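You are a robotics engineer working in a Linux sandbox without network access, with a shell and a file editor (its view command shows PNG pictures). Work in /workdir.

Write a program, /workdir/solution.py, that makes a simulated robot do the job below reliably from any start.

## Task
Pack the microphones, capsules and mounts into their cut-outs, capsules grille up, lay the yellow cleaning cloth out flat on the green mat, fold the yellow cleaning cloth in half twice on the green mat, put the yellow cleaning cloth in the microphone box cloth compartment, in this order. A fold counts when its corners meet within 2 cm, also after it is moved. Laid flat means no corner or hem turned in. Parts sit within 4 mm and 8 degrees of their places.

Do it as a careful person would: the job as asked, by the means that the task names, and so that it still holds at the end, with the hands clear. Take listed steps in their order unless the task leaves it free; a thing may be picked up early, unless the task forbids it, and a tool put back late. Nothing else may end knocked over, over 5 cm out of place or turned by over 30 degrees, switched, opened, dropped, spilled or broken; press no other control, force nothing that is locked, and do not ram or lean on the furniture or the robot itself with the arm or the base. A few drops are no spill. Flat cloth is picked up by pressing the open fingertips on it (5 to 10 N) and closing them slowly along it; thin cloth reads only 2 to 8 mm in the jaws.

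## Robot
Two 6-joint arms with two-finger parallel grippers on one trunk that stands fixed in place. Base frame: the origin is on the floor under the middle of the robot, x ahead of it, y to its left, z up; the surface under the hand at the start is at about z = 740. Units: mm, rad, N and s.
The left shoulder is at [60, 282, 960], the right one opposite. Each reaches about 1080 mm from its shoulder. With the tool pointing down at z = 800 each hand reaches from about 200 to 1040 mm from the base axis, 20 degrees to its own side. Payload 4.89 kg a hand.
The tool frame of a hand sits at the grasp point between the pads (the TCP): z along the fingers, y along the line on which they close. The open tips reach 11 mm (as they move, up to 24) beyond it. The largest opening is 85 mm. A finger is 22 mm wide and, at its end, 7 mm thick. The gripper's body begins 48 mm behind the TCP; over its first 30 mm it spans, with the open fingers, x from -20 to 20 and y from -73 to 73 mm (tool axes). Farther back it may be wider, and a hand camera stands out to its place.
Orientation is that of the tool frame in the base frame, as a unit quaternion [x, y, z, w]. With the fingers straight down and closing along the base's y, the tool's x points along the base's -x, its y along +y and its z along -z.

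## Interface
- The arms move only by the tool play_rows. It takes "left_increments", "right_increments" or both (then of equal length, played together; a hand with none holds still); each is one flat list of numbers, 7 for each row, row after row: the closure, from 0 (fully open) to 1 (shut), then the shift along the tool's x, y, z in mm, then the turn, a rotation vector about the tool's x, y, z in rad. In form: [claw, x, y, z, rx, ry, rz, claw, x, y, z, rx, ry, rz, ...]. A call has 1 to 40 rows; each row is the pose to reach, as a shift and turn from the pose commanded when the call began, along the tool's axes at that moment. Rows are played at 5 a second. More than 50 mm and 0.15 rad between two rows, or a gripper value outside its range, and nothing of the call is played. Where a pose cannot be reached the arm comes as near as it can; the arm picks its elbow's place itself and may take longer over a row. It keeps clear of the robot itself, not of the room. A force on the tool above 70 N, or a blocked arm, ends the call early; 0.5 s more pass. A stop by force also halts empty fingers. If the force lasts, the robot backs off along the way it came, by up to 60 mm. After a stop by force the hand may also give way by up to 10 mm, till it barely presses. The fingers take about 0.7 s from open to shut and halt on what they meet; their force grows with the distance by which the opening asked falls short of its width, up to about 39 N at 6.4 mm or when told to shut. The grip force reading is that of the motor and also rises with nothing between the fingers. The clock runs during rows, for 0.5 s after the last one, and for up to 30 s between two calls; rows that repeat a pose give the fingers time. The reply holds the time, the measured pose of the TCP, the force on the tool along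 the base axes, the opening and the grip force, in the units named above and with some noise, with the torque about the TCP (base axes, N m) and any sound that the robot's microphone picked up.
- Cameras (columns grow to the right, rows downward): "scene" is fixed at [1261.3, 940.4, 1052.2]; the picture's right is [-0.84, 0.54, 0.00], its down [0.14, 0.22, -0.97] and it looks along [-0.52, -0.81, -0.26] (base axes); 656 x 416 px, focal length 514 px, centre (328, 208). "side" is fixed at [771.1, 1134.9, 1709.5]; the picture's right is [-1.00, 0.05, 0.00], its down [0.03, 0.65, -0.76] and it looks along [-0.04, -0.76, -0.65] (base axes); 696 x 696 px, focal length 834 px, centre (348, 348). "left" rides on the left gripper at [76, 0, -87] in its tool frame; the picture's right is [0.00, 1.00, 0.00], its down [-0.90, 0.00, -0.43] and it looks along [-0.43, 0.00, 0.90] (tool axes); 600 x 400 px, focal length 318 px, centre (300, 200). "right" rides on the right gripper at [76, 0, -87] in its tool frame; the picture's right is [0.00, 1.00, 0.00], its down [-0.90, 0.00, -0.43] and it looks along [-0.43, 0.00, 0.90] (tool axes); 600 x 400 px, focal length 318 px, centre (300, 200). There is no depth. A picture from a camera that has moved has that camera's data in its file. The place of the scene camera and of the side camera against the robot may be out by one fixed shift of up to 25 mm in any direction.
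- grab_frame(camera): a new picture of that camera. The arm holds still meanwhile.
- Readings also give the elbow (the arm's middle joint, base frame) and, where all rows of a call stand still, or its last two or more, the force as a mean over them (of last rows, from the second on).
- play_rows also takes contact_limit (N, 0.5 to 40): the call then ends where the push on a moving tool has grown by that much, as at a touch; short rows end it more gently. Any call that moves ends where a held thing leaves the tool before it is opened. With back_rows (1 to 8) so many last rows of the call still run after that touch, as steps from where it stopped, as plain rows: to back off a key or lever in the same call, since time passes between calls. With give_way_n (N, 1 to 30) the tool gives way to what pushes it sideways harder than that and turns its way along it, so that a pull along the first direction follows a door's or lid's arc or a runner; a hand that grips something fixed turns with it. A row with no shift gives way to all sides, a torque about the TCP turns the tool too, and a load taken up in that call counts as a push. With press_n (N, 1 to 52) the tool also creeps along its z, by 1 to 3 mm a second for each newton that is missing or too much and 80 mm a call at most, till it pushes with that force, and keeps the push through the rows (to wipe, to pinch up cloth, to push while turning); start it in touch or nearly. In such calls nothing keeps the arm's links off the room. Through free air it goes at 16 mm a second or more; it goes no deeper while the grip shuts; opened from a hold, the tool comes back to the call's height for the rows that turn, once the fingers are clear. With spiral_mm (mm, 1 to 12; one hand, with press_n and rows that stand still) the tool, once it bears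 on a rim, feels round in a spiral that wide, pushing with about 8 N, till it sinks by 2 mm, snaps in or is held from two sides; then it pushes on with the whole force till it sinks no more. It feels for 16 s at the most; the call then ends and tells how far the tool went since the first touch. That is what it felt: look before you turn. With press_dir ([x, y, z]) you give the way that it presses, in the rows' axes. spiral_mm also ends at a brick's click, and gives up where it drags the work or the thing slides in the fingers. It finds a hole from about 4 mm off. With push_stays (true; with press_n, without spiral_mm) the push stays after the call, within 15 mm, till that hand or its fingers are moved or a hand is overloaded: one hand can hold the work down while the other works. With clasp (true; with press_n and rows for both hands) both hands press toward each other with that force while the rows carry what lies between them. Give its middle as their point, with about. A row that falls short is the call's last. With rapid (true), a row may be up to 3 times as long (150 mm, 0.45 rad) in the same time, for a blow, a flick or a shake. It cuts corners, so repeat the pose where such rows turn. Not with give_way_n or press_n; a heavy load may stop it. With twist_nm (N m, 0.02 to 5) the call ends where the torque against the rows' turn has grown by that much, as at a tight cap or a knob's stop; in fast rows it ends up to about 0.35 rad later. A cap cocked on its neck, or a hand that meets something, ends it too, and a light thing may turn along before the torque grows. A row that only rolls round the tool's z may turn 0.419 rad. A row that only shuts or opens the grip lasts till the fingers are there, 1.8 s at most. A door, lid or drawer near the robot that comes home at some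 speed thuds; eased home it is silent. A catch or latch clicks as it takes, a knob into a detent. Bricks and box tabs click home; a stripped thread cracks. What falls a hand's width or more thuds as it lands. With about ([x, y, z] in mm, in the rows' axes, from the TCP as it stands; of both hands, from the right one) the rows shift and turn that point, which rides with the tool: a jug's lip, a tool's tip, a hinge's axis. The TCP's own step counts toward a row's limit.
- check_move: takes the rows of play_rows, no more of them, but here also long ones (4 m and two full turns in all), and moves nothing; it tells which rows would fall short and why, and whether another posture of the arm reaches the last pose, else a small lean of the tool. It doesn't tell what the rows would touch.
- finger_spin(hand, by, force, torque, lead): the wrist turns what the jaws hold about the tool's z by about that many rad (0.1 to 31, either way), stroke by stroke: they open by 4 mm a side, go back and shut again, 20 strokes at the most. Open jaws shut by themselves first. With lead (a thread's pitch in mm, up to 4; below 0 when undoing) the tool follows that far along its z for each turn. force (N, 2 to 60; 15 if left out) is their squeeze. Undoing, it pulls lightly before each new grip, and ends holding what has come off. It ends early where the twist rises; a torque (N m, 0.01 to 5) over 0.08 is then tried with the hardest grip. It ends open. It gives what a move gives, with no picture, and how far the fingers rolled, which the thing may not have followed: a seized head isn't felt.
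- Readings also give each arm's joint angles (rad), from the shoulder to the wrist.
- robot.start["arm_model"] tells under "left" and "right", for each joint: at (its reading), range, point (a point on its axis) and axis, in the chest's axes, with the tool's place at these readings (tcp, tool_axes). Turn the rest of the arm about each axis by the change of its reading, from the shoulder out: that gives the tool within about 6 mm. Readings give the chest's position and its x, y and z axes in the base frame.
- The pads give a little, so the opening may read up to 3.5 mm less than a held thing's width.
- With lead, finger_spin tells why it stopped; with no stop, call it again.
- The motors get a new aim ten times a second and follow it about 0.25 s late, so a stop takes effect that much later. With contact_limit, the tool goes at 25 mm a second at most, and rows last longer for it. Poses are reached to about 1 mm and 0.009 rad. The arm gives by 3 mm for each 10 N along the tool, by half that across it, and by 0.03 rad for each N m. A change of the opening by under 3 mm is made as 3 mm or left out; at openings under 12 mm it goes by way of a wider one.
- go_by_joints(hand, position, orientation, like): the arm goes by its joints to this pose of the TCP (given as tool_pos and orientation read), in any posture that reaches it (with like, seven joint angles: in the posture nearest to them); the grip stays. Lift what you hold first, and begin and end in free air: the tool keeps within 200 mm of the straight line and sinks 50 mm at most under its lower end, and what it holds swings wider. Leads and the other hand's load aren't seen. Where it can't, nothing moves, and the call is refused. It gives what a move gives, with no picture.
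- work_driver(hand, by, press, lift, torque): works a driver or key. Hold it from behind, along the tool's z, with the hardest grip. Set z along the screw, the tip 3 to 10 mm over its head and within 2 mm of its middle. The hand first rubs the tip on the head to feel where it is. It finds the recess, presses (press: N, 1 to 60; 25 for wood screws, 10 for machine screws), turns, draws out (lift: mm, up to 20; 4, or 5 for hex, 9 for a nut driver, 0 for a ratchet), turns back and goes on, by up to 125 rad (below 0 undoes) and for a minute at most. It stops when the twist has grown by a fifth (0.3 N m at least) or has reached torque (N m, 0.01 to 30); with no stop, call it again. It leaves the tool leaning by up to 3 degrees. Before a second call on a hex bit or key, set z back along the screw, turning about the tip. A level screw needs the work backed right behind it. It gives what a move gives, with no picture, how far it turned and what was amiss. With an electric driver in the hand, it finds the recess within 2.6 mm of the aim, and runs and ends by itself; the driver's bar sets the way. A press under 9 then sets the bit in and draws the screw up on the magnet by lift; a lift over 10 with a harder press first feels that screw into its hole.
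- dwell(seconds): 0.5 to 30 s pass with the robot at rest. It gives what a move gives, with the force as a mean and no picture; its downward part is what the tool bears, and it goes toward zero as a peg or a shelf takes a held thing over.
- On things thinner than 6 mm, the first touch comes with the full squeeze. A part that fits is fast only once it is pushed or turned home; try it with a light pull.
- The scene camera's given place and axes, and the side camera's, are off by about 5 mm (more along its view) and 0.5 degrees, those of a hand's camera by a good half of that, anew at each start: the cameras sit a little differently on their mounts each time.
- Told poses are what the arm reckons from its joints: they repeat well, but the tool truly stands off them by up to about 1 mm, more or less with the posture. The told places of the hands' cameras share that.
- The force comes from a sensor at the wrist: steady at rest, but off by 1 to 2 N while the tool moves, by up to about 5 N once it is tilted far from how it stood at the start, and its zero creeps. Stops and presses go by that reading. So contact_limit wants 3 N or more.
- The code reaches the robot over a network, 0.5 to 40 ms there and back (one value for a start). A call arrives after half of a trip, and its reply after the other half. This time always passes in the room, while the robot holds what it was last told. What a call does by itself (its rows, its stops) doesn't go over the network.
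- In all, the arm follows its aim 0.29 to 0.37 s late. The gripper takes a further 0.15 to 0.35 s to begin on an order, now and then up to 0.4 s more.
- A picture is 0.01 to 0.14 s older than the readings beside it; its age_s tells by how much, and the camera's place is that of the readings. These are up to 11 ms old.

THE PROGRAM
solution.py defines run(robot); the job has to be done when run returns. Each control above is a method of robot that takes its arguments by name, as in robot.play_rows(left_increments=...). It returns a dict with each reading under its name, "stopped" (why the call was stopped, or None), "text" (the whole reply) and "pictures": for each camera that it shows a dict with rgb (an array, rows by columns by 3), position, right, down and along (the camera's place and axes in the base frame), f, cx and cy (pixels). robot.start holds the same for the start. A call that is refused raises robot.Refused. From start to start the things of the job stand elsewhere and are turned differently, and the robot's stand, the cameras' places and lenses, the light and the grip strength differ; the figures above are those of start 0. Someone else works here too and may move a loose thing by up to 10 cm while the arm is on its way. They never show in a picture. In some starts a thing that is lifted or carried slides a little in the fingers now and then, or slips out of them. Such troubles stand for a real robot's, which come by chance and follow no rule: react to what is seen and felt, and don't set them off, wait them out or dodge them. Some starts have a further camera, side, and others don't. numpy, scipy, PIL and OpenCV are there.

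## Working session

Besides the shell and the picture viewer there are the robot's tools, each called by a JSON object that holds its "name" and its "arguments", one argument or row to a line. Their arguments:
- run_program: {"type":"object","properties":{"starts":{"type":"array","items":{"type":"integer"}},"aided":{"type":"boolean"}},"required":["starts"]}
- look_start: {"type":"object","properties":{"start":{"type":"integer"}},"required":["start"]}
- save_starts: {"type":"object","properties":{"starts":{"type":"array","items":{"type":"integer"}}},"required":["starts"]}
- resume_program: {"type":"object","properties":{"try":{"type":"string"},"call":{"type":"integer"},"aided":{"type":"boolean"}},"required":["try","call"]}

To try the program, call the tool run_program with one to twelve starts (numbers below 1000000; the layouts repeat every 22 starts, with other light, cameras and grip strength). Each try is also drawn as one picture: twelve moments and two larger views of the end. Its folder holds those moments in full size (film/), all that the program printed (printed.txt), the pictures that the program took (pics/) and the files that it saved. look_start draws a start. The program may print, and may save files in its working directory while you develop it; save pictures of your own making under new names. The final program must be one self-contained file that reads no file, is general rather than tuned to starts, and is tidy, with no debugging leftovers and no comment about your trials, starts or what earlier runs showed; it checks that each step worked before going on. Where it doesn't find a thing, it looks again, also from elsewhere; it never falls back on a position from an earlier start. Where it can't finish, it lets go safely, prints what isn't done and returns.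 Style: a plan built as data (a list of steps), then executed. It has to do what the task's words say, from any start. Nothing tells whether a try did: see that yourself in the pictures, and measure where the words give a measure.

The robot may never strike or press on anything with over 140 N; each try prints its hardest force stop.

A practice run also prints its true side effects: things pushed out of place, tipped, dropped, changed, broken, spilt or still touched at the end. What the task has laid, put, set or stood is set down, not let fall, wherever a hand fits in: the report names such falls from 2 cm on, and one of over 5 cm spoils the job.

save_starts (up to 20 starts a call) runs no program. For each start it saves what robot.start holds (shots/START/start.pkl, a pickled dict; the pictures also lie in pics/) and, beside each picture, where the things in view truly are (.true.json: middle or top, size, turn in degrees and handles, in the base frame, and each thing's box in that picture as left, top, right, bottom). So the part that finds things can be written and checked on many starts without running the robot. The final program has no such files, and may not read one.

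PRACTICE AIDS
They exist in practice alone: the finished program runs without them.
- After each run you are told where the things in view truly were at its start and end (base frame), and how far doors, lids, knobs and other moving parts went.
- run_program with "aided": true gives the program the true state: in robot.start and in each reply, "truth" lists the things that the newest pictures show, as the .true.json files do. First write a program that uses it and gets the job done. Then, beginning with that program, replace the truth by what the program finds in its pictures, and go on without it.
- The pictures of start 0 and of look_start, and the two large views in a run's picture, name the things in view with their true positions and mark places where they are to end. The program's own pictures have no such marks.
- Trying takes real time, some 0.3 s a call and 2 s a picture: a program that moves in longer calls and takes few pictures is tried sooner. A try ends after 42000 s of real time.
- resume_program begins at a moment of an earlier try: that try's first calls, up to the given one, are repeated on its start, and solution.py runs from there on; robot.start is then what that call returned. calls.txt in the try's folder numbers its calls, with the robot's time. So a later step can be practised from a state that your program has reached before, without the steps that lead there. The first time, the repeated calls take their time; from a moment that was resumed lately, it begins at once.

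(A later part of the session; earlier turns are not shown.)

```bash
cd /workdir && ls fin && wc -l fin/* && cat build.sh && cat fin/h_flatten.py
```

```text
a_motion.py
b_vision.py
c_kit.py
d_cloth.py
dev.py
e_scene.py
f_pack.py
g_hands.py
h_flatten.py
i_fold.py
j_plan.py
   233 fin/a_motion.py
   190 fin/b_vision.py
   238 fin/c_kit.py
   141 fin/d_cloth.py
    68 fin/dev.py
   181 fin/e_scene.py
   353 fin/f_pack.py
   218 fin/g_hands.py
   193 fin/h_flatten.py
   262 fin/i_fold.py
    60 fin/j_plan.py
  2137 total
#!/bin/bash
cd /workdir; mode=$1; shift
if [ $mode = final ]; then cat fin/[a-j]_*.py | grep -vE '^\s*log\(' > solution.py; else cat fin/[a-j]_*.py fin/dev.py "$@" > solution.py; fi
python3 -c "import ast;ast.parse(open('/workdir/solution.py').read())"


# ---------------------------------------------------------------- laying the cloth flat

PINCH_WIDTH = 32.0
MOST_SPREADS = 60                 # over the whole job


def holds_at(corner, wish):
    """Pinches with both fingertips on this tip of the outline; best is a closing line turned by `wish` from its middle."""
    half, holds = np.clip(corner.angle / 2, 0.55, 0.95), []
    normals = np.array([heading(angle_of(corner.out) + sign * (np.pi / 2 - half)) for sign in (1, -1)])
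    for swing in np.radians([-45, -22, 0, 22, 45]):
        line = angle_of(corner.out) + swing
        insets = (PINCH_WIDTH / 2 + 7) * abs(normals @ heading(line)) + 11 * abs(normals @ heading(line + np.pi / 2)) + 3
        spot = corner.point[:2] - np.linalg.solve(normals[:, :2], insets)
        holds.append(Hold(at(spot, TABLE), line, PINCH_WIDTH, 0.6 * abs(swing - wish)))
    return sorted(holds, key=lambda hold: hold.cost)


def inset(corner, hold, twist):
    """From the tip to the finger that stays, when both are turned so far."""
    return turn(UP * twist) @ at(hold.spot - hold.width / 2 * heading(hold.line) - corner.point, 0)


class Flattener(ClothHands):
    """Hangs the cloth from two corners and draws it down on the mat, again and again till it lies flat."""

    def __init__(self, scene):
        super().__init__(scene)
        self.random = np.random.default_rng(0)
        self.areas = []           # the share of the cloth that lay open, before each move
        self.laid = []            # where the held tips were let go, and how sure it was that they are corners
        self.trail = None         # the way in which the cloth trailed behind the hands
        self.turned = True        # whether the last move turned the cloth
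        self.combed = False       # whether it drew the cloth over the table's edge
        self.accepted = None      # the number of moves after which it last lay flat

    def flatten(self):
        while len(self.areas) < MOST_SPREADS:
            outline = self.scene.see_cloth()
            if self.lies_flat(outline) and self.accepted != len(self.areas):
                self.laid, self.trail, self.accepted = [], None, len(self.areas)
                return
            self.areas.append(area_of(outline) / SIDE ** 2)
            moves = self.finishing_moves(outline) + self.opening_moves(outline)
            self.laid, self.trail = [], None
            if not any(move() for _, move in sorted(moves, key=lambda entry: -entry[0])[:40]):
                self.fetch(outline)
        raise Halt("the cloth does not come to lie flat")

    def lies_flat(self, outline):
        """Whether the outline is the full square with all its corners, on the mat and placed for folding."""
        if area_of(outline) < 0.99 * SIDE ** 2:
            return False
        square = quadrangle(outline, self.scene.mat)
        points = within(self.scene.mat, [corner.point for corner in square])[:, :2]
        blunt = np.interp(len(self.areas), (18, 36), (9.5, 12.0))
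        return (all(SIDE - 9 < corner.lengths[0] < SIDE + 20 and abs(corner.angle - np.pi / 2) < 0.09 and corner.gap < blunt for corner in square)
                and (abs(points) < np.add(MAT_HALF, 8)).all() and points[:2, 1].mean() < RIGHT_HEM + 25)

    def finishing_moves(self, outline):
        """For a cloth that is nearly open: spreads by one of its sides that comb out the worse corners, as (worth, move)."""
        if self.areas[-1] < 0.75:
            return []
        square = quadrangle(outline, self.scene.mat)
        flaws = [max(corner.gap - 8, 0) for corner in square]
        if self.areas[-1] < 0.85 and max(flaws) > 20:
            return []
        near_right, far_right, far_left, near_left = (
            corner._replace(point=corner.point - max(corner.gap - 5, 0) * corner.out) for corner in square)
        again = self.turned and flaws[0] > flaws[2] + 0.3 * flaws[1]
        back = self.combed and flaws[1] > 10 and flaws[0] + flaws[3] < 3
        sides = [(7 + 4 * again, far_left, far_right, 1), (9, far_right, near_right, 1),
                 (6 + 6 * back, near_left, near_right, -1), (5, near_right, far_right, -1)]
        return [(worth, partial(self.spread, left, right, sense)) for worth, left, right, sense in sides
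                if abs(np.linalg.norm(left.point - right.point) - SIDE) < 70]

    def sureness(self, corner, outline):
        """From 0 to 1: how sure it is that this tip is a corner: by its looks, now or when it was taken, or as it hung lowest."""
        signs = [trueness(corner)] + [0.7 * was for point, was in self.laid if np.linalg.norm((point - corner.point)[:2]) < 30]
        if self.trail is not None and corner.angle < 2.6:
            signs.append(0.45 * np.exp(-(((outline - corner.point) @ self.trail).max() / 50) ** 2))
        return max(signs)

    def opening_moves(self, outline):
        """Draws by one tip and spreads by two, as (worth, move); worth most are sure corners with a straight hem between them."""
        corners, moves = corners_of(outline), []
        stuck = len(self.areas) % 4 == 0 and max(self.areas[-4:]) < 0.6
        for corner in corners:
            sure = self.sureness(corner, outline)
            moves.append((sure - 0.3 + 2 * stuck + 0.2 * self.random.random(), partial(self.draw, corner)))
            ahead = np.roll(outline, -np.linalg.norm(outline - corner.point, axis=1).argmin(), 0)
            for sense, path in ((-1, ahead[::-1]), (1, ahead)):
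                for other in corners * (sense < 0) + [edge_point(path, 200.0, sense)]:
                    chord = other.point - corner.point
                    edge = path[:np.linalg.norm(path - other.point, axis=1).argmin() + 1]
                    length, inward = np.linalg.norm(chord), sense * np.cross(UP, unit(chord))
                    if not 130 < length < SIDE + 20 or np.mean((outline - corner.point) @ inward > 0) < 0.6:
                        continue
                    straight = np.exp(-(abs((edge - corner.point) @ inward).max() / 14) ** 2)
                    again = sum(np.linalg.norm((point - tip.point)[:2]) < 50 for point, _ in self.laid for tip in (corner, other)) > 1
                    worth = (sure + self.sureness(other, outline) + 0.3 * length / SIDE - 1.5 * again + 0.2 * self.random.random()
                             + 0.4 * straight * (length / SIDE + (length > SIDE - 30)))
                    first, second = (corner, other)[::sense]
                    moves += [(worth, partial(self.spread, first, second, -1)), (worth + 0.05, partial(self.spread, second, first, 1))]
        return moves

    def fetch(self, outline):
        """Takes the cloth wherever a hand can, and draws it down on the mat."""
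        inner = np.float32(outline[::4, :2])
        spots = [at(spot, TABLE) for spot in itertools.product(*map(np.arange, inner.min(0), inner.max(0), (12, 12)))
                 if cv2.pointPolygonTest(inner, tuple(map(float, spot)), True) > 16]
        for hand, arm in self.arms.items():
            for spot in sorted(spots, key=lambda spot: np.linalg.norm(spot - arm.base) + 40 * self.random.random()):
                over = {hand: [spot + UP * 120]}
                grips = self.plan({hand: [Hold(spot, arm.bearing(spot) + np.pi / 2, 44.0)]}, 0.0, over)
                if grips:
                    log("FETCH", hand, within(self.scene.mat, spot)[:2])
                    if self.pinch(grips, 2, 0.0) and self.carry(grips, over, 25.0):
                        self.set_down()
                    return
        raise Halt("the cloth is out of reach")

    def draw(self, corner):
        """Draws the cloth out by this tip to the mat's right side, where both hands reach it; False if it can't be taken."""
        scene = self.scene
        goal, way = scene.on_mat(self.front() + 230, RIGHT_HEM - 12, LAYER + 1), heading(scene.mat[2] - 1.25)
        along = at(goal - corner.point, 0)
        dragged = np.linalg.norm(along) > 80 and unit(along) @ corner.out > 0.2 and unit(along) @ way > 0.4
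        holds, twist = holds_at(corner, 0.0), wrap(angle_of(way) - angle_of(corner.out))

        def courses(hold):
            end = goal + inset(corner, hold, twist)
            if dragged:
                return {"left": [hold.spot + 0.25 * (end - hold.spot) + UP * 45, end - way * 30 + UP * 24, end]}
            return {"left": [at((hold.spot + scene.on_mat(-60, 0)) / 2, TABLE + 390)] + descent(end, way, 340, 25)}

        grips = self.plan({"left": holds}, twist, courses(holds[0]))
        if grips is None:
            return False
        log("DRAW", within(scene.mat, corner.point)[:2].round().tolist(), round(trueness(corner), 2), dragged)
        if self.pinch(grips) and self.carry(grips, courses(grips["left"].hold), 35.0):
            self.unpinch(grips)
            scene.cloth, self.laid, self.trail = (goal + scene.on_mat(-60, 150)) / 2, [(goal, trueness(corner))], -way
        self.turned, self.combed = True, False
        return True

    def spread(self, left, right, sense):
        """Hangs the cloth from these two tips, stretches it and draws it down flat; False if the hands can't take them.

        With sense -1 it is drawn toward the robot, with +1 away from it, over the table's edge, which combs it out.
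        """
        scene, corners = self.scene, {"left": left, "right": right}
        way, aside, front = sense * self.mat_axis(), self.mat_axis(1), self.front()
        twist = wrap(angle_of(aside) - angle_of(left.point - right.point))

        def courses(holds, span):
            insets = {hand: inset(corners[hand], holds[hand], twist) for hand in HANDS}
            back = {hand: np.clip(-way @ insets[hand], 10, 45) for hand in HANDS}
            y = RIGHT_HEM + np.clip(aside @ insets["right"], 25, 45)
            ends = {hand: scene.on_mat(front + SIDE / 2 + sense * (SIDE / 2 - back[hand]), y + span * (hand == "left"), LAYER + 1)
                    for hand in HANDS}
            length = SIDE - np.mean(list(back.values()))
            if sense > 0 and front < scene.edge + 64:
                edge = front + length - scene.edge + 6
                combing = [(edge - 120, length + 65), (edge + 40, length + 45), (edge + 40, 150), (edge - 25, 40), (30, 24), (0, 0)]
                return {hand: [end - way * short + UP * up for short, up in combing] for hand, end in ends.items()}
            run_up = self.run_up(ends, way, length)
            return {hand: [end - way * 200 + UP * (length + 65)] + descent(end, way, length, run_up) for hand, end in ends.items()}

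        holds = {"left": holds_at(left, sense * np.pi / 4), "right": holds_at(right, -sense * np.pi / 4)}
        span = np.clip(np.linalg.norm(left.point - right.point) - 90, 120, SIDE - 105)
        grips = self.plan(holds, twist, courses({hand: own[0] for hand, own in holds.items()}, span))
        if grips is None:
            return False
        log("SPREAD", sense, round(np.degrees(twist)), [(within(scene.mat, c.point)[:2].round().tolist(), round(trueness(c), 2), round(np.degrees(wrap(grips[h].hold.line - angle_of(c.out))))) for h, c in corners.items()])
        holds = {hand: grip.hold for hand, grip in grips.items()}
        self.turned, self.combed = abs(twist) > 0.6, sense > 0
        if not (self.pinch(grips) and self.hoist(grips, {hand: own[0] for hand, own in courses(holds, span).items()}, 100.0, 35.0)):
            return True
        self.rig.move(step=4, options={"contact_limit": 3}, left=[(courses(holds, SIDE - 45)["left"][0],)])
        for arm in self.arms.values():
            arm.sync(self.rig.reply)
        taut = courses(holds, aside @ (self.arms["left"].tip - self.arms["right"].tip) - 4)
        log("WIDTH", round(aside @ (self.arms["left"].tip - self.arms["right"].tip)), [self.rig.read(hand, "opening") for hand in HANDS])
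        if not all(map(self.holds, HANDS)):
            self.set_down()
        elif self.carry(grips, {hand: own[1:] for hand, own in taut.items()}, 30.0):
            self.unpinch(grips)
            self.laid = [(taut[hand][-1] - inset(corners[hand], holds[hand], twist), trueness(corners[hand])) for hand in HANDS]
            scene.cloth, self.trail = scene.on_mat(front + SIDE / 2, RIGHT_HEM + SIDE / 2), -way
        return True
```

```bash
cd /workdir && cat fin/g_hands.py fin/i_fold.py
```

```text
# ---------------------------------------------------------------- pinching and carrying the cloth

LAYER = 2.0                       # the cloth's thickness
RIGHT_HEM = -180.0                # the mat's y at which the cloth's right side is to lie
GATHERED = 8.0                    # the opening down to which the fingers close under a press
FIRM = 12.0                       # the least grip force of fingers that are truly shut

Hold = namedtuple("Hold", "spot line width cost", defaults=[0.0])       # a pinch; its closing line points to the outer finger
Grip = namedtuple("Grip", "hold tip axes twist last_axes")


def shortening(opening):
    """By how much the open fingers are shorter than the shut ones."""
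    return 56.7 - np.sqrt(57.0 ** 2 - (opening / 2 - 6.0) ** 2)


def edge_drop(axes, opening=0.0):
    """How far the lowest edge of the fingers lies under the point between their tips."""
    return 11 * abs(axes[2, 0]) + (7 + opening / 2) * abs(axes[2, 1]) - shortening(opening)


def tilted(axes, toward, angle):
    """The axes with the hand's body tipped toward this direction."""
    return turn(np.cross(UP, toward) * angle) @ axes


def descent(end, way, length, run_up):
    """Points along which a hanging cloth is drawn down, so that its lower edge is swept back and it lies without slack."""
    return [end - way * back + UP * up for back, up in ((length + run_up, length + 12), (length - 25, length - 38), (30, 24), (0, 0))]


def arcs(starts, goals, twist):
    """For each hand (point, turn made) on the way to its goal, while the pair turns about its middle."""
    first, last = (np.mean(list(points.values()), 0) for points in (starts, goals))
    shares = np.linspace(0.0, 1.0, 2 + int(abs(twist) / 0.3) * (len(starts) - 1))[:-1]
    return {hand: [((1 - share) * (first + turn(UP * share * twist) @ (starts[hand] - first))
                    + share * (last + turn(UP * (share - 1) * twist) @ (goals[hand] - last)), turn(UP * share * twist))
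                   for share in shares] for hand in starts}


class ClothHands:
    """Pinches the cloth, carries it and lets it go, with one hand or both."""

    def __init__(self, scene):
        self.scene, self.rig, self.arms = scene, scene.rig, scene.arms

    def mat_axis(self, quarters=0):
        return heading(self.scene.mat[2] + quarters * np.pi / 2)

    def front(self):
        """The mat's x at which the cloth's near side is to lie."""
        return next((x for x in np.arange(-166, -110, 8.0)
                     if self.arms["left"].reaches(self.scene.on_mat(x + 38, 60), tool_down(0), 40)), -110.0)

    def may_pinch(self, spot):
        box = self.scene.box
        return (clearance(spot, box, BOX_HALF) > 30 and within(self.scene.mat, spot)[0] > self.scene.edge + 24
                or clearance(spot, compartment_of(box), COMPARTMENT_HALF) < -40)

    def run_up(self, ends, way, length):
        """The longest run-up for a descent that the hands can reach."""
        for run_up in (75, 60, 45, 35, 25):
            starts = {hand: descent(end, way, length, run_up)[0] + 15 * heading(self.arms[hand].bearing(end)) for hand, end in ends.items()}
            if all(self.arms[hand].reaches(start, self.arms[hand].stretched(start, tool_down(0.0))) for hand, start in starts.items()):
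                return run_up
        return 15

    def options(self, hand, holds, twist, swing, course, dodges):
        """The ways in which this hand can take the cloth and bring it along, as (cost, grip, poses)."""
        arm = self.arms[hand]
        for hold, side, dodge in itertools.product(holds, (np.pi / 2, -np.pi / 2), dodges):
            yaw, spot = hold.line + side, at(hold.spot, TABLE + level_at(self.scene.box, hold.spot))
            lean = arm.upright(spot, yaw, dodge)
            if lean is None or not self.may_pinch(spot):
                continue
            axes = tool_down(yaw, lean)
            last_axes = tool_down(yaw + twist, arm.upright(course[-1], yaw + twist, dodge, 0.36) or dodge)
            tip = spot + heading(yaw) * np.clip(60 * lean, -8, 8) + UP * edge_drop(axes, hold.width)
            carried = [(point, made @ axes) for point, made in swing] + [(point, last_axes) for point in course]
            poses = [(tip, axes, hold.width), (tip - heading(hold.line) * hold.width / 2, axes, 0.0)]
            poses += [(point, arm.stretched(point, attitude), 0.0) for point, attitude in carried]
            rolls = np.array([arm.posture(*pose[:2])[1] for pose in poses])
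            if all(arm.reaches(*pose[:2]) for pose in poses[:1] + poses[2:]) and (len(dodges) == 1 or abs(np.diff(rolls)).max() < 2.0):
                cost = hold.cost + 1.5 * abs(lean) + np.hypot(*poses[-1][1][2, :2]) + 0.05 * abs(rolls).max() + 0.2 * np.ptp(rolls)
                yield cost, Grip(hold, tip, axes, twist, last_axes), poses

    def plan(self, holds, twist, courses):
        """The best grips out of each hand's holds with which the cloth can be turned so far and follow the courses; or None."""
        swings = arcs({hand: own[0].spot + UP * 90 for hand, own in holds.items()}, {hand: own[0] for hand, own in courses.items()}, twist)
        dodges = (0.0,) if len(holds) == 1 else (0.0, 0.15, -0.15, 0.3, -0.3, 0.45, -0.45)
        options = [list(self.options(hand, own, twist, swings[hand], courses[hand], dodges)) for hand, own in holds.items()]
        for choice in sorted(itertools.product(*options), key=lambda choice: sum(option[0] for option in choice)):
            grips, poses = ({hand: option[index] for hand, option in zip(holds, choice)} for index in (1, 2))
            if len(holds) == 1 or (self.rig.gap({hand: own[:2] for hand, own in poses.items()}) > 4 and self.rig.gap(poses) > 4
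                                   and self.rig.gap(self.rig.rows(self.approach(grips, 1), 45.0)) > 4):
                return grips
        return None

    def approach(self, grips, layers):
        """The ways of the open fingertips to just over the cloth."""
        ways = {}
        for hand, grip in grips.items():
            now, tip = self.arms[hand].tip, grip.tip + UP * (LAYER * layers + 1)
            ways[hand] = [(tip + UP * rise, grip.axes, grip.hold.width) for rise in (70, 28, 9, 0)]
            ways[hand] = ways[hand][2:] if np.linalg.norm(now - tip) < 25 else [(at(now, max(now[2], TABLE + 60)),)] + ways[hand]
        return ways

    def holds(self, hand, least=0.25):
        return self.arms[hand].opening == 0 and self.rig.read(hand, "opening") > least and self.rig.read(hand, "grip_force") > 1.5

    def shut(self, hands):
        """Shuts the fingers in a move of its own; those that halt without force are eased and shut again."""
        for attempt in range(3):
            if attempt:
                self.rig.move(**{hand: [(None, None, max(GATHERED, self.rig.read(hand, "opening") + 4))] for hand in hands})
            self.rig.move(**{hand: [(None, None, 0.0)] for hand in hands})
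            hands = [hand for hand in hands if self.rig.read(hand, "grip_force") < FIRM]
            if not hands:
                return

    def pinch(self, grips, layers=1, slide=1.0, least=0.25):
        """Presses the open fingertips on the cloth and shuts them; with `slide` the inner finger keeps its place."""
        rig, missing = self.rig, grips
        for attempt in range(3):
            if rig.move(**self.approach(missing, layers)):
                break
            rows = {}
            for hand, (hold, _, axes, *_) in missing.items():
                out = axes[:, 1] * np.sign(axes[:, 1] @ heading(hold.line))
                closing = list(np.linspace(hold.width, GATHERED, 6)) + [GATHERED]
                rows[hand] = [(self.arms[hand].tip - slide * out * (hold.width - opening) / 2, axes, opening)
                              for opening in [hold.width] * 4 + closing]
            rig.play(rows, press_n=8 + attempt)
            self.shut(missing)
            rig.move(step=8, hold=1, **{hand: [(self.arms[hand].tip + UP * 14,)] for hand in missing})
            log("PINCH", attempt, layers, {hand: (rig.read(hand, "opening"), rig.read(hand, "grip_force"), round(57 * np.hypot(*grips[hand].axes[2, :2]))) for hand in missing})
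            for hand in missing:
                self.arms[hand].sync(rig.reply)
            missing = {hand: grip._replace(hold=grip.hold._replace(width=grip.hold.width + 4),
                                           tip=grip.tip - 4 * slide * heading(grip.hold.line))
                       for hand, grip in missing.items() if not self.holds(hand, least)}
            if not missing:
                return True
            rig.move(**{hand: [(None, None, 36.0)] for hand in missing})
        self.set_down()
        return False

    def low(self, hand, point, axes, opening=0.0):
        """The pose in which the lowest edge of the fingers is as high as this point."""
        axes = self.arms[hand].stretched(point, axes)
        return point + UP * edge_drop(axes, opening), axes, opening

    def raised(self, hand):
        tip = self.arms[hand].tip
        return (at(tip, max(tip[2], TABLE + 100)),)

    def follow(self, ways, step):
        """Moves the pinched cloth along the ways; if it is lost, sets down what is left."""
        stopped = self.rig.move(step=step, hold=1, **ways)
        if stopped or not all(map(self.holds, ways)):
            log("LOST", stopped, [self.rig.read(hand, "opening") for hand in ways])
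            self.set_down()
            return False
        return True

    def hoist(self, grips, goals, height, step):
        """Lifts the cloth straight up to this height and swings it to the goals."""
        twist = next(iter(grips.values())).twist
        swings = arcs({hand: at(self.arms[hand].tip, TABLE + height) for hand in grips}, goals, twist)
        return self.follow({hand: [(point, made @ grip.axes) for point, made in swings[hand]] + [(goals[hand], grip.last_axes)]
                            for hand, grip in grips.items()}, step)

    def carry(self, grips, courses, step):
        return self.follow({hand: [self.low(hand, point, grips[hand].last_axes) for point in course]
                            for hand, course in courses.items()}, step)

    def sweep(self, grips, ends, length):
        """Lets go, and brushes the pinched ridge down and outward with the inner finger."""
        ways = {}
        for hand, grip in grips.items():
            out = heading(grip.hold.line + grip.twist)
            ways[hand] = [self.low(hand, ends[hand] + out * share * length, grip.last_axes, 16.0)
                          for share in (0, 0, 0, 0, 0.15, 0.3, 0.5, 0.75, 1)]
            ways[hand] += [(ways[hand][-1][0] + UP * rise,) for rise in (10, 35, 75)]
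        if self.rig.move(**ways):
            self.set_down()

    def unpinch(self, grips):
        """Opens under a light press, the inner finger at rest, so that the outer one draws the pinched ridge flat."""
        rows = {}
        for hand, grip in grips.items():
            arm, out, wide = self.arms[hand], heading(grip.hold.line + grip.twist), grip.hold.width + 24
            rows[hand] = [(arm.tip + out * opening / 2 + UP * (edge_drop(arm.axes, opening) - edge_drop(arm.axes)), arm.axes, opening)
                          for opening in [0, 0, 0, 6, 12, 12, *np.arange(18, wide, 6), wide, wide]]
        self.rig.play(rows, press_n=4)
        self.rig.move(step=20, **{hand: [(self.arms[hand].tip + UP * 10,), (self.arms[hand].tip + UP * 70,)] for hand in grips})

    def set_down(self):
        """Lets go and lifts the hands clear; a cloth that hangs from them is first drawn down on the mat."""
        scene, rig = self.scene, self.rig
        depths = {hand: within(scene.mat, arm.tip)[0] - scene.edge for hand, arm in self.arms.items() if self.holds(hand)}
        holder = next((hand for hand, depth in depths.items() if depth < 44 or self.arms[hand].tip[2] > TABLE + 60), None)
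        if holder and min(depths.values()) < 150:
            inward = (150 - min(depths.values())) * self.mat_axis()
            rig.move(step=25, **{hand: [self.raised(hand), (self.raised(hand)[0] + inward,)] for hand in HANDS})
        free = [hand for hand in HANDS if hand != holder]
        rig.move(**{hand: [(None, None, max(self.arms[hand].opening, 30.0))] for hand in free})
        rig.move(**{hand: [self.raised(hand)] for hand in free})
        if holder:
            arm, end = self.arms[holder], scene.on_mat(self.front() + 60, RIGHT_HEM + 45, LAYER + 4)
            scene.travel(holder, at(arm.tip, TABLE + 380), arm.axes, 0.0)
            if rig.move(step=35, **{holder: [self.low(holder, point, arm.axes) for point in descent(end, -self.mat_axis(), 280, 20)]}):
                rig.move(step=5, options={"contact_limit": 5}, **{holder: [(at(arm.tip, TABLE + 30),)]})
            rig.move(**{holder: [(None, None, 30.0)]})
            rig.move(**{holder: [self.raised(holder)]})
            scene.cloth = scene.on_mat(0, -120)


# ---------------------------------------------------------------- folding and stowing

RIDGE, TWO_LAYERS, FOUR_LAYERS = 1.2, 1.2, 2.15       # the least openings of fingers that hold these
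HALF = 148.5                      # the width of the halved cloth, with its rounded crease
CREASE = -189.0                   # the mat's y at which the first crease is to lie
SCOOP = -0.85                     # the hands' tilt at the table's edge

# A point of the fingertips' course. The hand's body is tipped by `tilt` toward `line`, the direction of the closing line.
Station = namedtuple("Station", "point line tilt opening", defaults=[0.0])


def length_of(corners):
    near_right, far_right, far_left, near_left = corners
    return np.linalg.norm(far_right + far_left - near_right - near_left) / 2


def on_toe(toe, axes, opening):
    """The pose of a tilted hand in which the pad of its lower finger ends at this point."""
    return toe + axes[:, 1] * np.sign(axes[2, 1]) * opening / 2 + axes[:, 2] * shortening(opening), axes, opening


class Folder(ClothHands):
    """Folds the cloth and stows it.

    A pinch from above takes the top layer alone. So it serves for the first fold only;
    after that the cloth is slid a little over the table's edge and taken there by its faces.
    """

    corners = None            # of the folded cloth as it was last seen, near right first

    def look(self, oblong):
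        square = quadrangle(self.scene.see_cloth(*((360.0, 3.0, np.pi / 2) if oblong else (300.0, 5.0))), self.scene.mat)
        self.corners = np.array([corner.point for corner in square])
        return square

    def check_fold(self, length):
        """Looks whether the folded cloth has this length, and its width and full corners."""
        square = self.look(length > HALF)
        excess = np.array([corner.lengths[0] for corner in square]) - [length, HALF, length, HALF]
        log("MEASURED", excess, [round(corner.gap, 1) for corner in square])
        if excess.max() > 9 or excess.min() < -12 or max(corner.gap for corner in square) > 12:
< truncated lines 262-269 >
...iddle = scene.on_mat(max(self.front() + 140, -20), CREASE + 15, 2 * LAYER + 0.7)
        along, length = unit(left - right), length_of(corners) / 2 - 20
        line = angle_of(along) + np.pi / 2
        twist, inward = wrap(angle_of(way) - line), {"left": -along, "right": along}
        spots = {"left": left - along * 17, "right": right + along * 17}

        def courses(tips):
            ends = {hand: middle + turn(UP * twist) @ at(tip - (left + right) / 2 - 1.5 * inward[hand], 0) for hand, tip in tips.items()}
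            return {hand: descent(end, way, length, self.run_up(ends, way, length)) for hand, end in ends.items()}

        grips = self.plan({hand: [Hold(spot, line, 40.0)] for hand, spot in spots.items()}, twist, courses(spots))
        if grips is None:
            raise Halt("the hands can't reach the line of the fold")
        ways = courses({hand: grip.tip for hand, grip in grips.items()})
        tops = {hand: course[0] + UP * 15 for hand, course in ways.items()}
        if not (self.pinch(grips, 1, 0.0, RIDGE) and self.hoist(grips, tops, tops["left"][2] - TABLE, 28.0) and self.carry(grips, ways, 25.0)):
            raise Halt("the hands lost the cloth")
        self.sweep(grips, {hand: course[-1] for hand, course in ways.items()}, 36.0)
        scene.cloth = middle - 60 * way
        self.check_fold(2 * HALF)

    def poses_along(self, courses):
        """For each hand the poses at its stations, all with one lean, which is as small as its reach allows; or None."""
        options = {hand: [] for hand in courses}
        for (hand, course), side, lean in itertools.product(courses.items(), (1, -1), np.arange(-0.6, 0.71, 0.05)):
            arm = self.arms[hand]
            poses = [(point, tilted(tool_down(line + side * np.pi / 2, side * lean), heading(line), tilt), opening)
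                     for point, line, tilt, opening in course]
            rolls = np.array([arm.posture(*pose[:2])[1] for pose in poses])
            if all(arm.reaches(*pose[:2], 3.0) for pose in poses) and abs(np.diff(rolls)).max() < 2.0:
                if room_at_box(self.scene.box, np.concatenate([arm.body(*pose) for pose in poses])) > 0:
                    options[hand].append((lean ** 2 + 0.01 * abs(rolls).max(), poses))
        for choice in sorted(itertools.product(*options.values()), key=lambda choice: sum(cost for cost, _ in choice)):
            poses = {hand: option[1] for hand, option in zip(options, choice)}
            if self.rig.gap(poses) > 4:
                log("POSES", [round(cost ** 0.5, 2) for cost, _ in choice])
                return poses
        return None

    def slide(self, courses):
        """Presses the open fingertips on the cloth at the first of their stations, and slides it along the others."""
        rig = self.rig
        poses = self.poses_along({hand: [course[0]._replace(point=course[0].point + UP * 68)] + course for hand, course in courses.items()})
        if poses is None:
            raise Halt("the hands can't reach the folded cloth")
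        must(rig.move(**{hand: [self.raised(hand), over] + [self.low(hand, at(spot, TABLE + rise), axes, opening) for rise in (25, 12, 4, 4)]
                         for hand, (over, (spot, axes, opening), *_) in poses.items()}))
        rig.play({hand: [(self.arms[hand].tip + spot - own[1][0], axes, opening) for spot, axes, opening in own[1:2] * 7 + own[1:] + own[-1:] * 2]
                  for hand, own in poses.items()}, press_n=6)
        rig.move(step=15, **{hand: [(self.arms[hand].tip + UP * rise,) for rise in (10, 70)] for hand in poses})

    def slide_to_edge(self, length, overhang):
        """Slides the cloth of this length till it juts so far over the table's edge."""
        scene = self.scene
        goal = scene.on_mat(scene.edge - overhang + length, CREASE + HALF / 2)
        for attempt in range(5):
            near_right, far_right, far_left, near_left = self.corners
            if abs(np.linalg.norm(far_left - far_right) - HALF) > 14 or not -overhang < length_of(self.corners) - length < 10:
                break
            far, axis = (far_right + far_left) / 2, unit(far_right + far_left - near_right - near_left)
            twist = wrap(scene.mat[2] - angle_of(axis))
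            log("SLIDE", (within(scene.mat, far) - within(scene.mat, goal))[:2], round(np.degrees(twist), 1))
            if (abs(within(scene.mat, far) - within(scene.mat, goal))[:2] < [4 + attempt, 6 + attempt]).all() and abs(twist) < 0.05:
                return
            offsets = {hand: corner - far - axis * (length - overhang - 42) + np.cross(UP, axis) * inset + UP * 12
                       for hand, corner, inset in (("left", far_left, -20), ("right", far_right, 20))}
            count = 3 + int(np.linalg.norm(goal - far) / 14 + 8 * abs(twist))
            self.slide({hand: [Station(point, scene.mat[2], 0.0, 40.0) for point in np.linspace(far + offset, goal + turn(UP * twist) @ offset, count)]
                        for hand, offset in offsets.items()})
            scene.cloth = goal - self.mat_axis() * length / 2
            self.look(length > 1.5 * HALF)
        raise Halt("the cloth does not slide to the table's edge as it is")

    def turn_round(self):
        """Turns the folded cloth to the left on the mat, so that its four corners come to the near side."""
        scene, (near_right, far_right, far_left, near_left) = self.scene, self.corners
        start, goal = self.corners.mean(0), scene.on_mat(scene.edge + 115, CREASE + HALF / 2 + 15)
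        twist = wrap(scene.mat[2] + np.pi / 2 - angle_of(far_right + far_left - near_right - near_left))
        lines = angle_of(far_left - near_right) + np.linspace(0, twist, 24)
        self.slide({"left": [Station(middle + 10 * heading(line) + UP * 12, line, 0.0, FULL_OPEN)
                             for middle, line in zip(np.linspace(start, goal, 24), lines)]})
        scene.cloth = goal
        self.check_fold(HALF)

    def scoop(self, y):
        """The stations at which a hand comes down before the table's edge, reaches under the jutting cloth and holds it."""
        scene = self.scene
        return [Station(scene.on_mat(scene.edge + x, y, z), scene.mat[2], SCOOP, opening)
                for x, z, opening in ((-20, 85, 70.0), (-20, -15, 70.0), (22, -15, 70.0), (-6, 4, 0.0))]

    def take_at_edge(self, poses, least):
        """Raises the jutting cloth on the lower fingers and shuts the upper ones on it; lets go again unless both hold all its layers."""
        rig, ahead = self.rig, self.mat_axis()

        def ways(*steps):
            return {hand: [on_toe(own[3][0] + ahead * (x - 11 * abs(own[3][1][:, 0] @ ahead)) + UP * z, own[3][1], opening)
                           for x, z, opening in steps] for hand, own in poses.items()}

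        must(rig.move(**{hand: [self.raised(hand)] + way for hand, way in ways((-40, 60, 70.0), (-40, -40, 70.0)).items()}))
        rising = [(0, -34, 70.0), (-8, -22, 62.0), (-8, -8, 48.0)] + [(0, 0, opening) for opening in (36, 28, 20, 13, GATHERED)]
        if not (rig.move(step=12, hold=1, **ways((0, -40, 70.0))) or rig.move(step=8, **ways(*rising))):
            self.shut(HANDS)
            log("EDGE", [(rig.read(hand, "opening"), rig.read(hand, "grip_force")) for hand in HANDS])
            if all(self.holds(hand, least) for hand in HANDS):
                return True
        rig.move(step=12, **ways((0, 0, 36.0), (-4, -30, 70.0), (-40, -40, 70.0), (-40, 60, 70.0)))
        return False

    def bring(self, poses):
        if not self.follow(poses, 23.0):
            raise Halt("the hands lost the cloth")

    def release(self, way, opening):
        """Opens the upper fingers and draws the hands off the cloth's end, this way."""
        ways = {}
        for hand, arm in self.arms.items():
            tip = on_toe(arm.tip + UP, arm.axes, opening)[0]
            ways[hand] = [(tip, None, opening)] + [(tip + way * out + UP * rise,) for out, rise in ((20, 4), (30, 22), (30, 60))]
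        self.rig.move(step=10, **ways)

    def fold_again(self):
        """Takes the halved cloth by its near end and brings that over to its far end."""
        scene, corners = self.scene, self.corners
        lengths = {"left": np.linalg.norm(corners[2] - corners[3]), "right": np.linalg.norm(corners[1] - corners[0])}
        for overhang in (25.0, 31.0, 28.0):
            self.slide_to_edge(length_of(corners), overhang)
            near_right, far_right, far_left, near_left = within(scene.mat, self.corners)
            sides = {"left": (near_left[1] - 12, far_left - [0, 12, 0]), "right": (near_right[1] + 12, far_right + [0, 12, 0])}
            poses = next(filter(None, (self.poses_along({hand: self.flip(*side, lengths[hand], tilt) for hand, side in sides.items()})
                                       for tilt in (0.5, 0.42, 0.35, 0.2))), None)
            if poses is None:
                raise Halt("the hands can't reach under the cloth")
            if self.take_at_edge(poses, TWO_LAYERS):
                self.bring({hand: own[4:7] for hand, own in poses.items()})
                shifts = self.drift()
                self.bring({hand: [(tip + share * shifts[hand], axes) for share, (tip, axes, _) in zip(
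                    (0.5, 0.8, 1.0), own[7:9] + [self.low(hand, at(own[9][0], TABLE + 5.5), own[9][1])])] for hand, own in poses.items()})
                self.release(self.mat_axis(), 16.0)
                scene.cloth = self.corners[1:3].mean(0) - self.mat_axis() * HALF / 2
                return self.check_fold(HALF)
            self.look(True)
        raise Halt("the hands do not get both layers")

    def drift(self):
        """For each hand, by how much its goal has shifted as the grip drew at the cloth; seen at the far end, half way through the flip."""
        _, far_right, far_left, near_left = self.corners
        across, back = unit(far_right - far_left)[:2], unit(near_left - far_left)[:2]
        outline = np.array(side(135 * across, 15 * across, 12, (3, 3), "less red") + side(15 * back, 80 * back, 8, (3, 3), "less red"))
        pose, share, _ = fit_outline([self.scene.picture("left")], outline, np.r_[far_left[:2], 0.0], (20, 8, 4, 3))
        moved = {hand: (share > 0.3) * (placed(pose, corner - far_left) - corner) for hand, corner in zip(HANDS, (far_left, far_right))}
        log("DRIFT", round(share, 2), [(m @ turn(UP * self.scene.mat[2]))[:2] for m in moved.values()])
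        return {hand: shift + self.mat_axis() * (shift @ self.mat_axis()) for hand, shift in moved.items()}

    def flip(self, y, far, length, tilt):
        """The stations that bring the near end of a side of this length, taken at this y, to its far end; the last is for letting go."""
        scene, start = self.scene, self.scene.edge - 5.5
        end = 2 * far[0] - length - start + 1
        hinge, radius = (start + end) / 2 + 6, (end - start) / 2 - 8
        arc = [(hinge - radius * np.cos(angle), radius * np.sin(angle), angle / np.pi, leaning)
               for angle, leaning in ((0.39, -0.6), (1.03, -0.3), (1.57, 0.0), (2.1, tilt / 2), (2.65, tilt))]
        return self.scoop(y) + [Station(scene.on_mat(x, y + share * (far[1] - y), z), scene.mat[2], leaning)
                                for x, z, share, leaning in arc + [(end, 14, 1.0, tilt), (end + 24, 36, 1.0, tilt)]]

    def stow(self):
        """Takes the folded cloth by the side with its corners, lets it hang and draws it into the compartment."""
        scene, length = self.scene, length_of(self.corners)
        for overhang in (32.0, 36.0, 29.0):
            self.slide_to_edge(length, overhang)
            scene.inspect()
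            ways = [heading(scene.box[2] + quarter * np.pi / 2) for quarter in range(4)]
            costs = [abs(wrap(angle_of(way) - scene.mat[2] - np.pi - 0.7)) + more for way, more in zip(ways, (0.0, 0.9, 0.0, 0.6))]
            plans = ((ways[index], self.poses_along(self.into_box(ways[index], tilt)))
                     for tilts in ((0.52, 0.42), (0.3, 0.62)) for index in np.argsort(costs) for tilt in tilts)
            way, poses = next((plan for plan in plans if plan[1]), (None, None))
            if poses is None:
                raise Halt("the hands can't bring the cloth to the box")
            log("STOW", round(np.degrees(wrap(angle_of(way) - scene.mat[2] - np.pi))), round(np.degrees(angle_of(way) - scene.box[2])) % 360, round(poses["left"][-1][1][2, 1], 2))
            if self.take_at_edge(poses, FOUR_LAYERS):
                scene.cloth = at(compartment_of(scene.box), TABLE)
                self.bring({hand: own[4:-1] for hand, own in poses.items()})
                self.release(way, 36.0)
                return self.check_stowed()
            self.look(False)
        raise Halt("the hands do not get all layers")

    def into_box(self, way, tilt):
        """For each hand the stations from the table's edge into the compartment, leading this way; the last is for letting go."""
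        scene, ahead, corners = self.scene, self.scene.mat[2], within(self.scene.mat, self.corners)
        length, twist = corners[1:3, 0].mean() - scene.edge + 3, wrap(angle_of(way) - ahead - np.pi)
        y, half = (corners[3, 1] + corners[0, 1]) / 2, (corners[3, 1] - corners[0, 1]) / 2 - 14
        end = placed(scene.box, [0, COMPARTMENT + 6, FLOOR + 14]) + way * (length - HALF / 2 - 4)
        above, *down = descent(end, way, length, 85)
        swing = np.linspace(scene.on_mat(scene.edge + 100, y, length + 25), above + UP * 25, 5)
        middle = [Station(scene.on_mat(scene.edge + 20, y, 50), ahead, -0.6)]
        middle += [Station(point, ahead + share * twist, -tilt) for point, share in zip(swing, np.linspace(0, 1, 5))]
        middle += [Station(point, ahead + twist, -tilt) for point in down]
        middle += [Station(end + way * 14 + UP * 14, ahead + twist, -tilt, 36.0)]
        return {hand: self.scoop(y + side * half) + [station._replace(point=station.point + side * half * heading(station.line + np.pi / 2))
                                                     for station in middle] for hand, side in zip(HANDS, (1, -1))}

    def check_stowed(self):
        """Looks whether the cloth lies within the compartment and is still as small as it was folded."""
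        for attempt in range(3):
            picture = self.scene.inspect(attempt)
            compartment = compartment_of(self.scene.box)
            outline, whole = yellow_area(picture, compartment, height=FLOOR + 6)
            if outline is not None and whole:
                size = cv2.minAreaRect(np.float32(outline[:, :2]))[1]
                log("STOWED", np.array(size), round(clearance(outline, compartment, COMPARTMENT_HALF).max(), 1), round(area_of(outline) / HALF ** 2, 2))
                if clearance(outline, compartment, COMPARTMENT_HALF).max() < 4 and HALF - 25 < min(size) and max(size) < HALF + 13:
                    return
        raise Halt("the cloth does not lie folded in its compartment")
```

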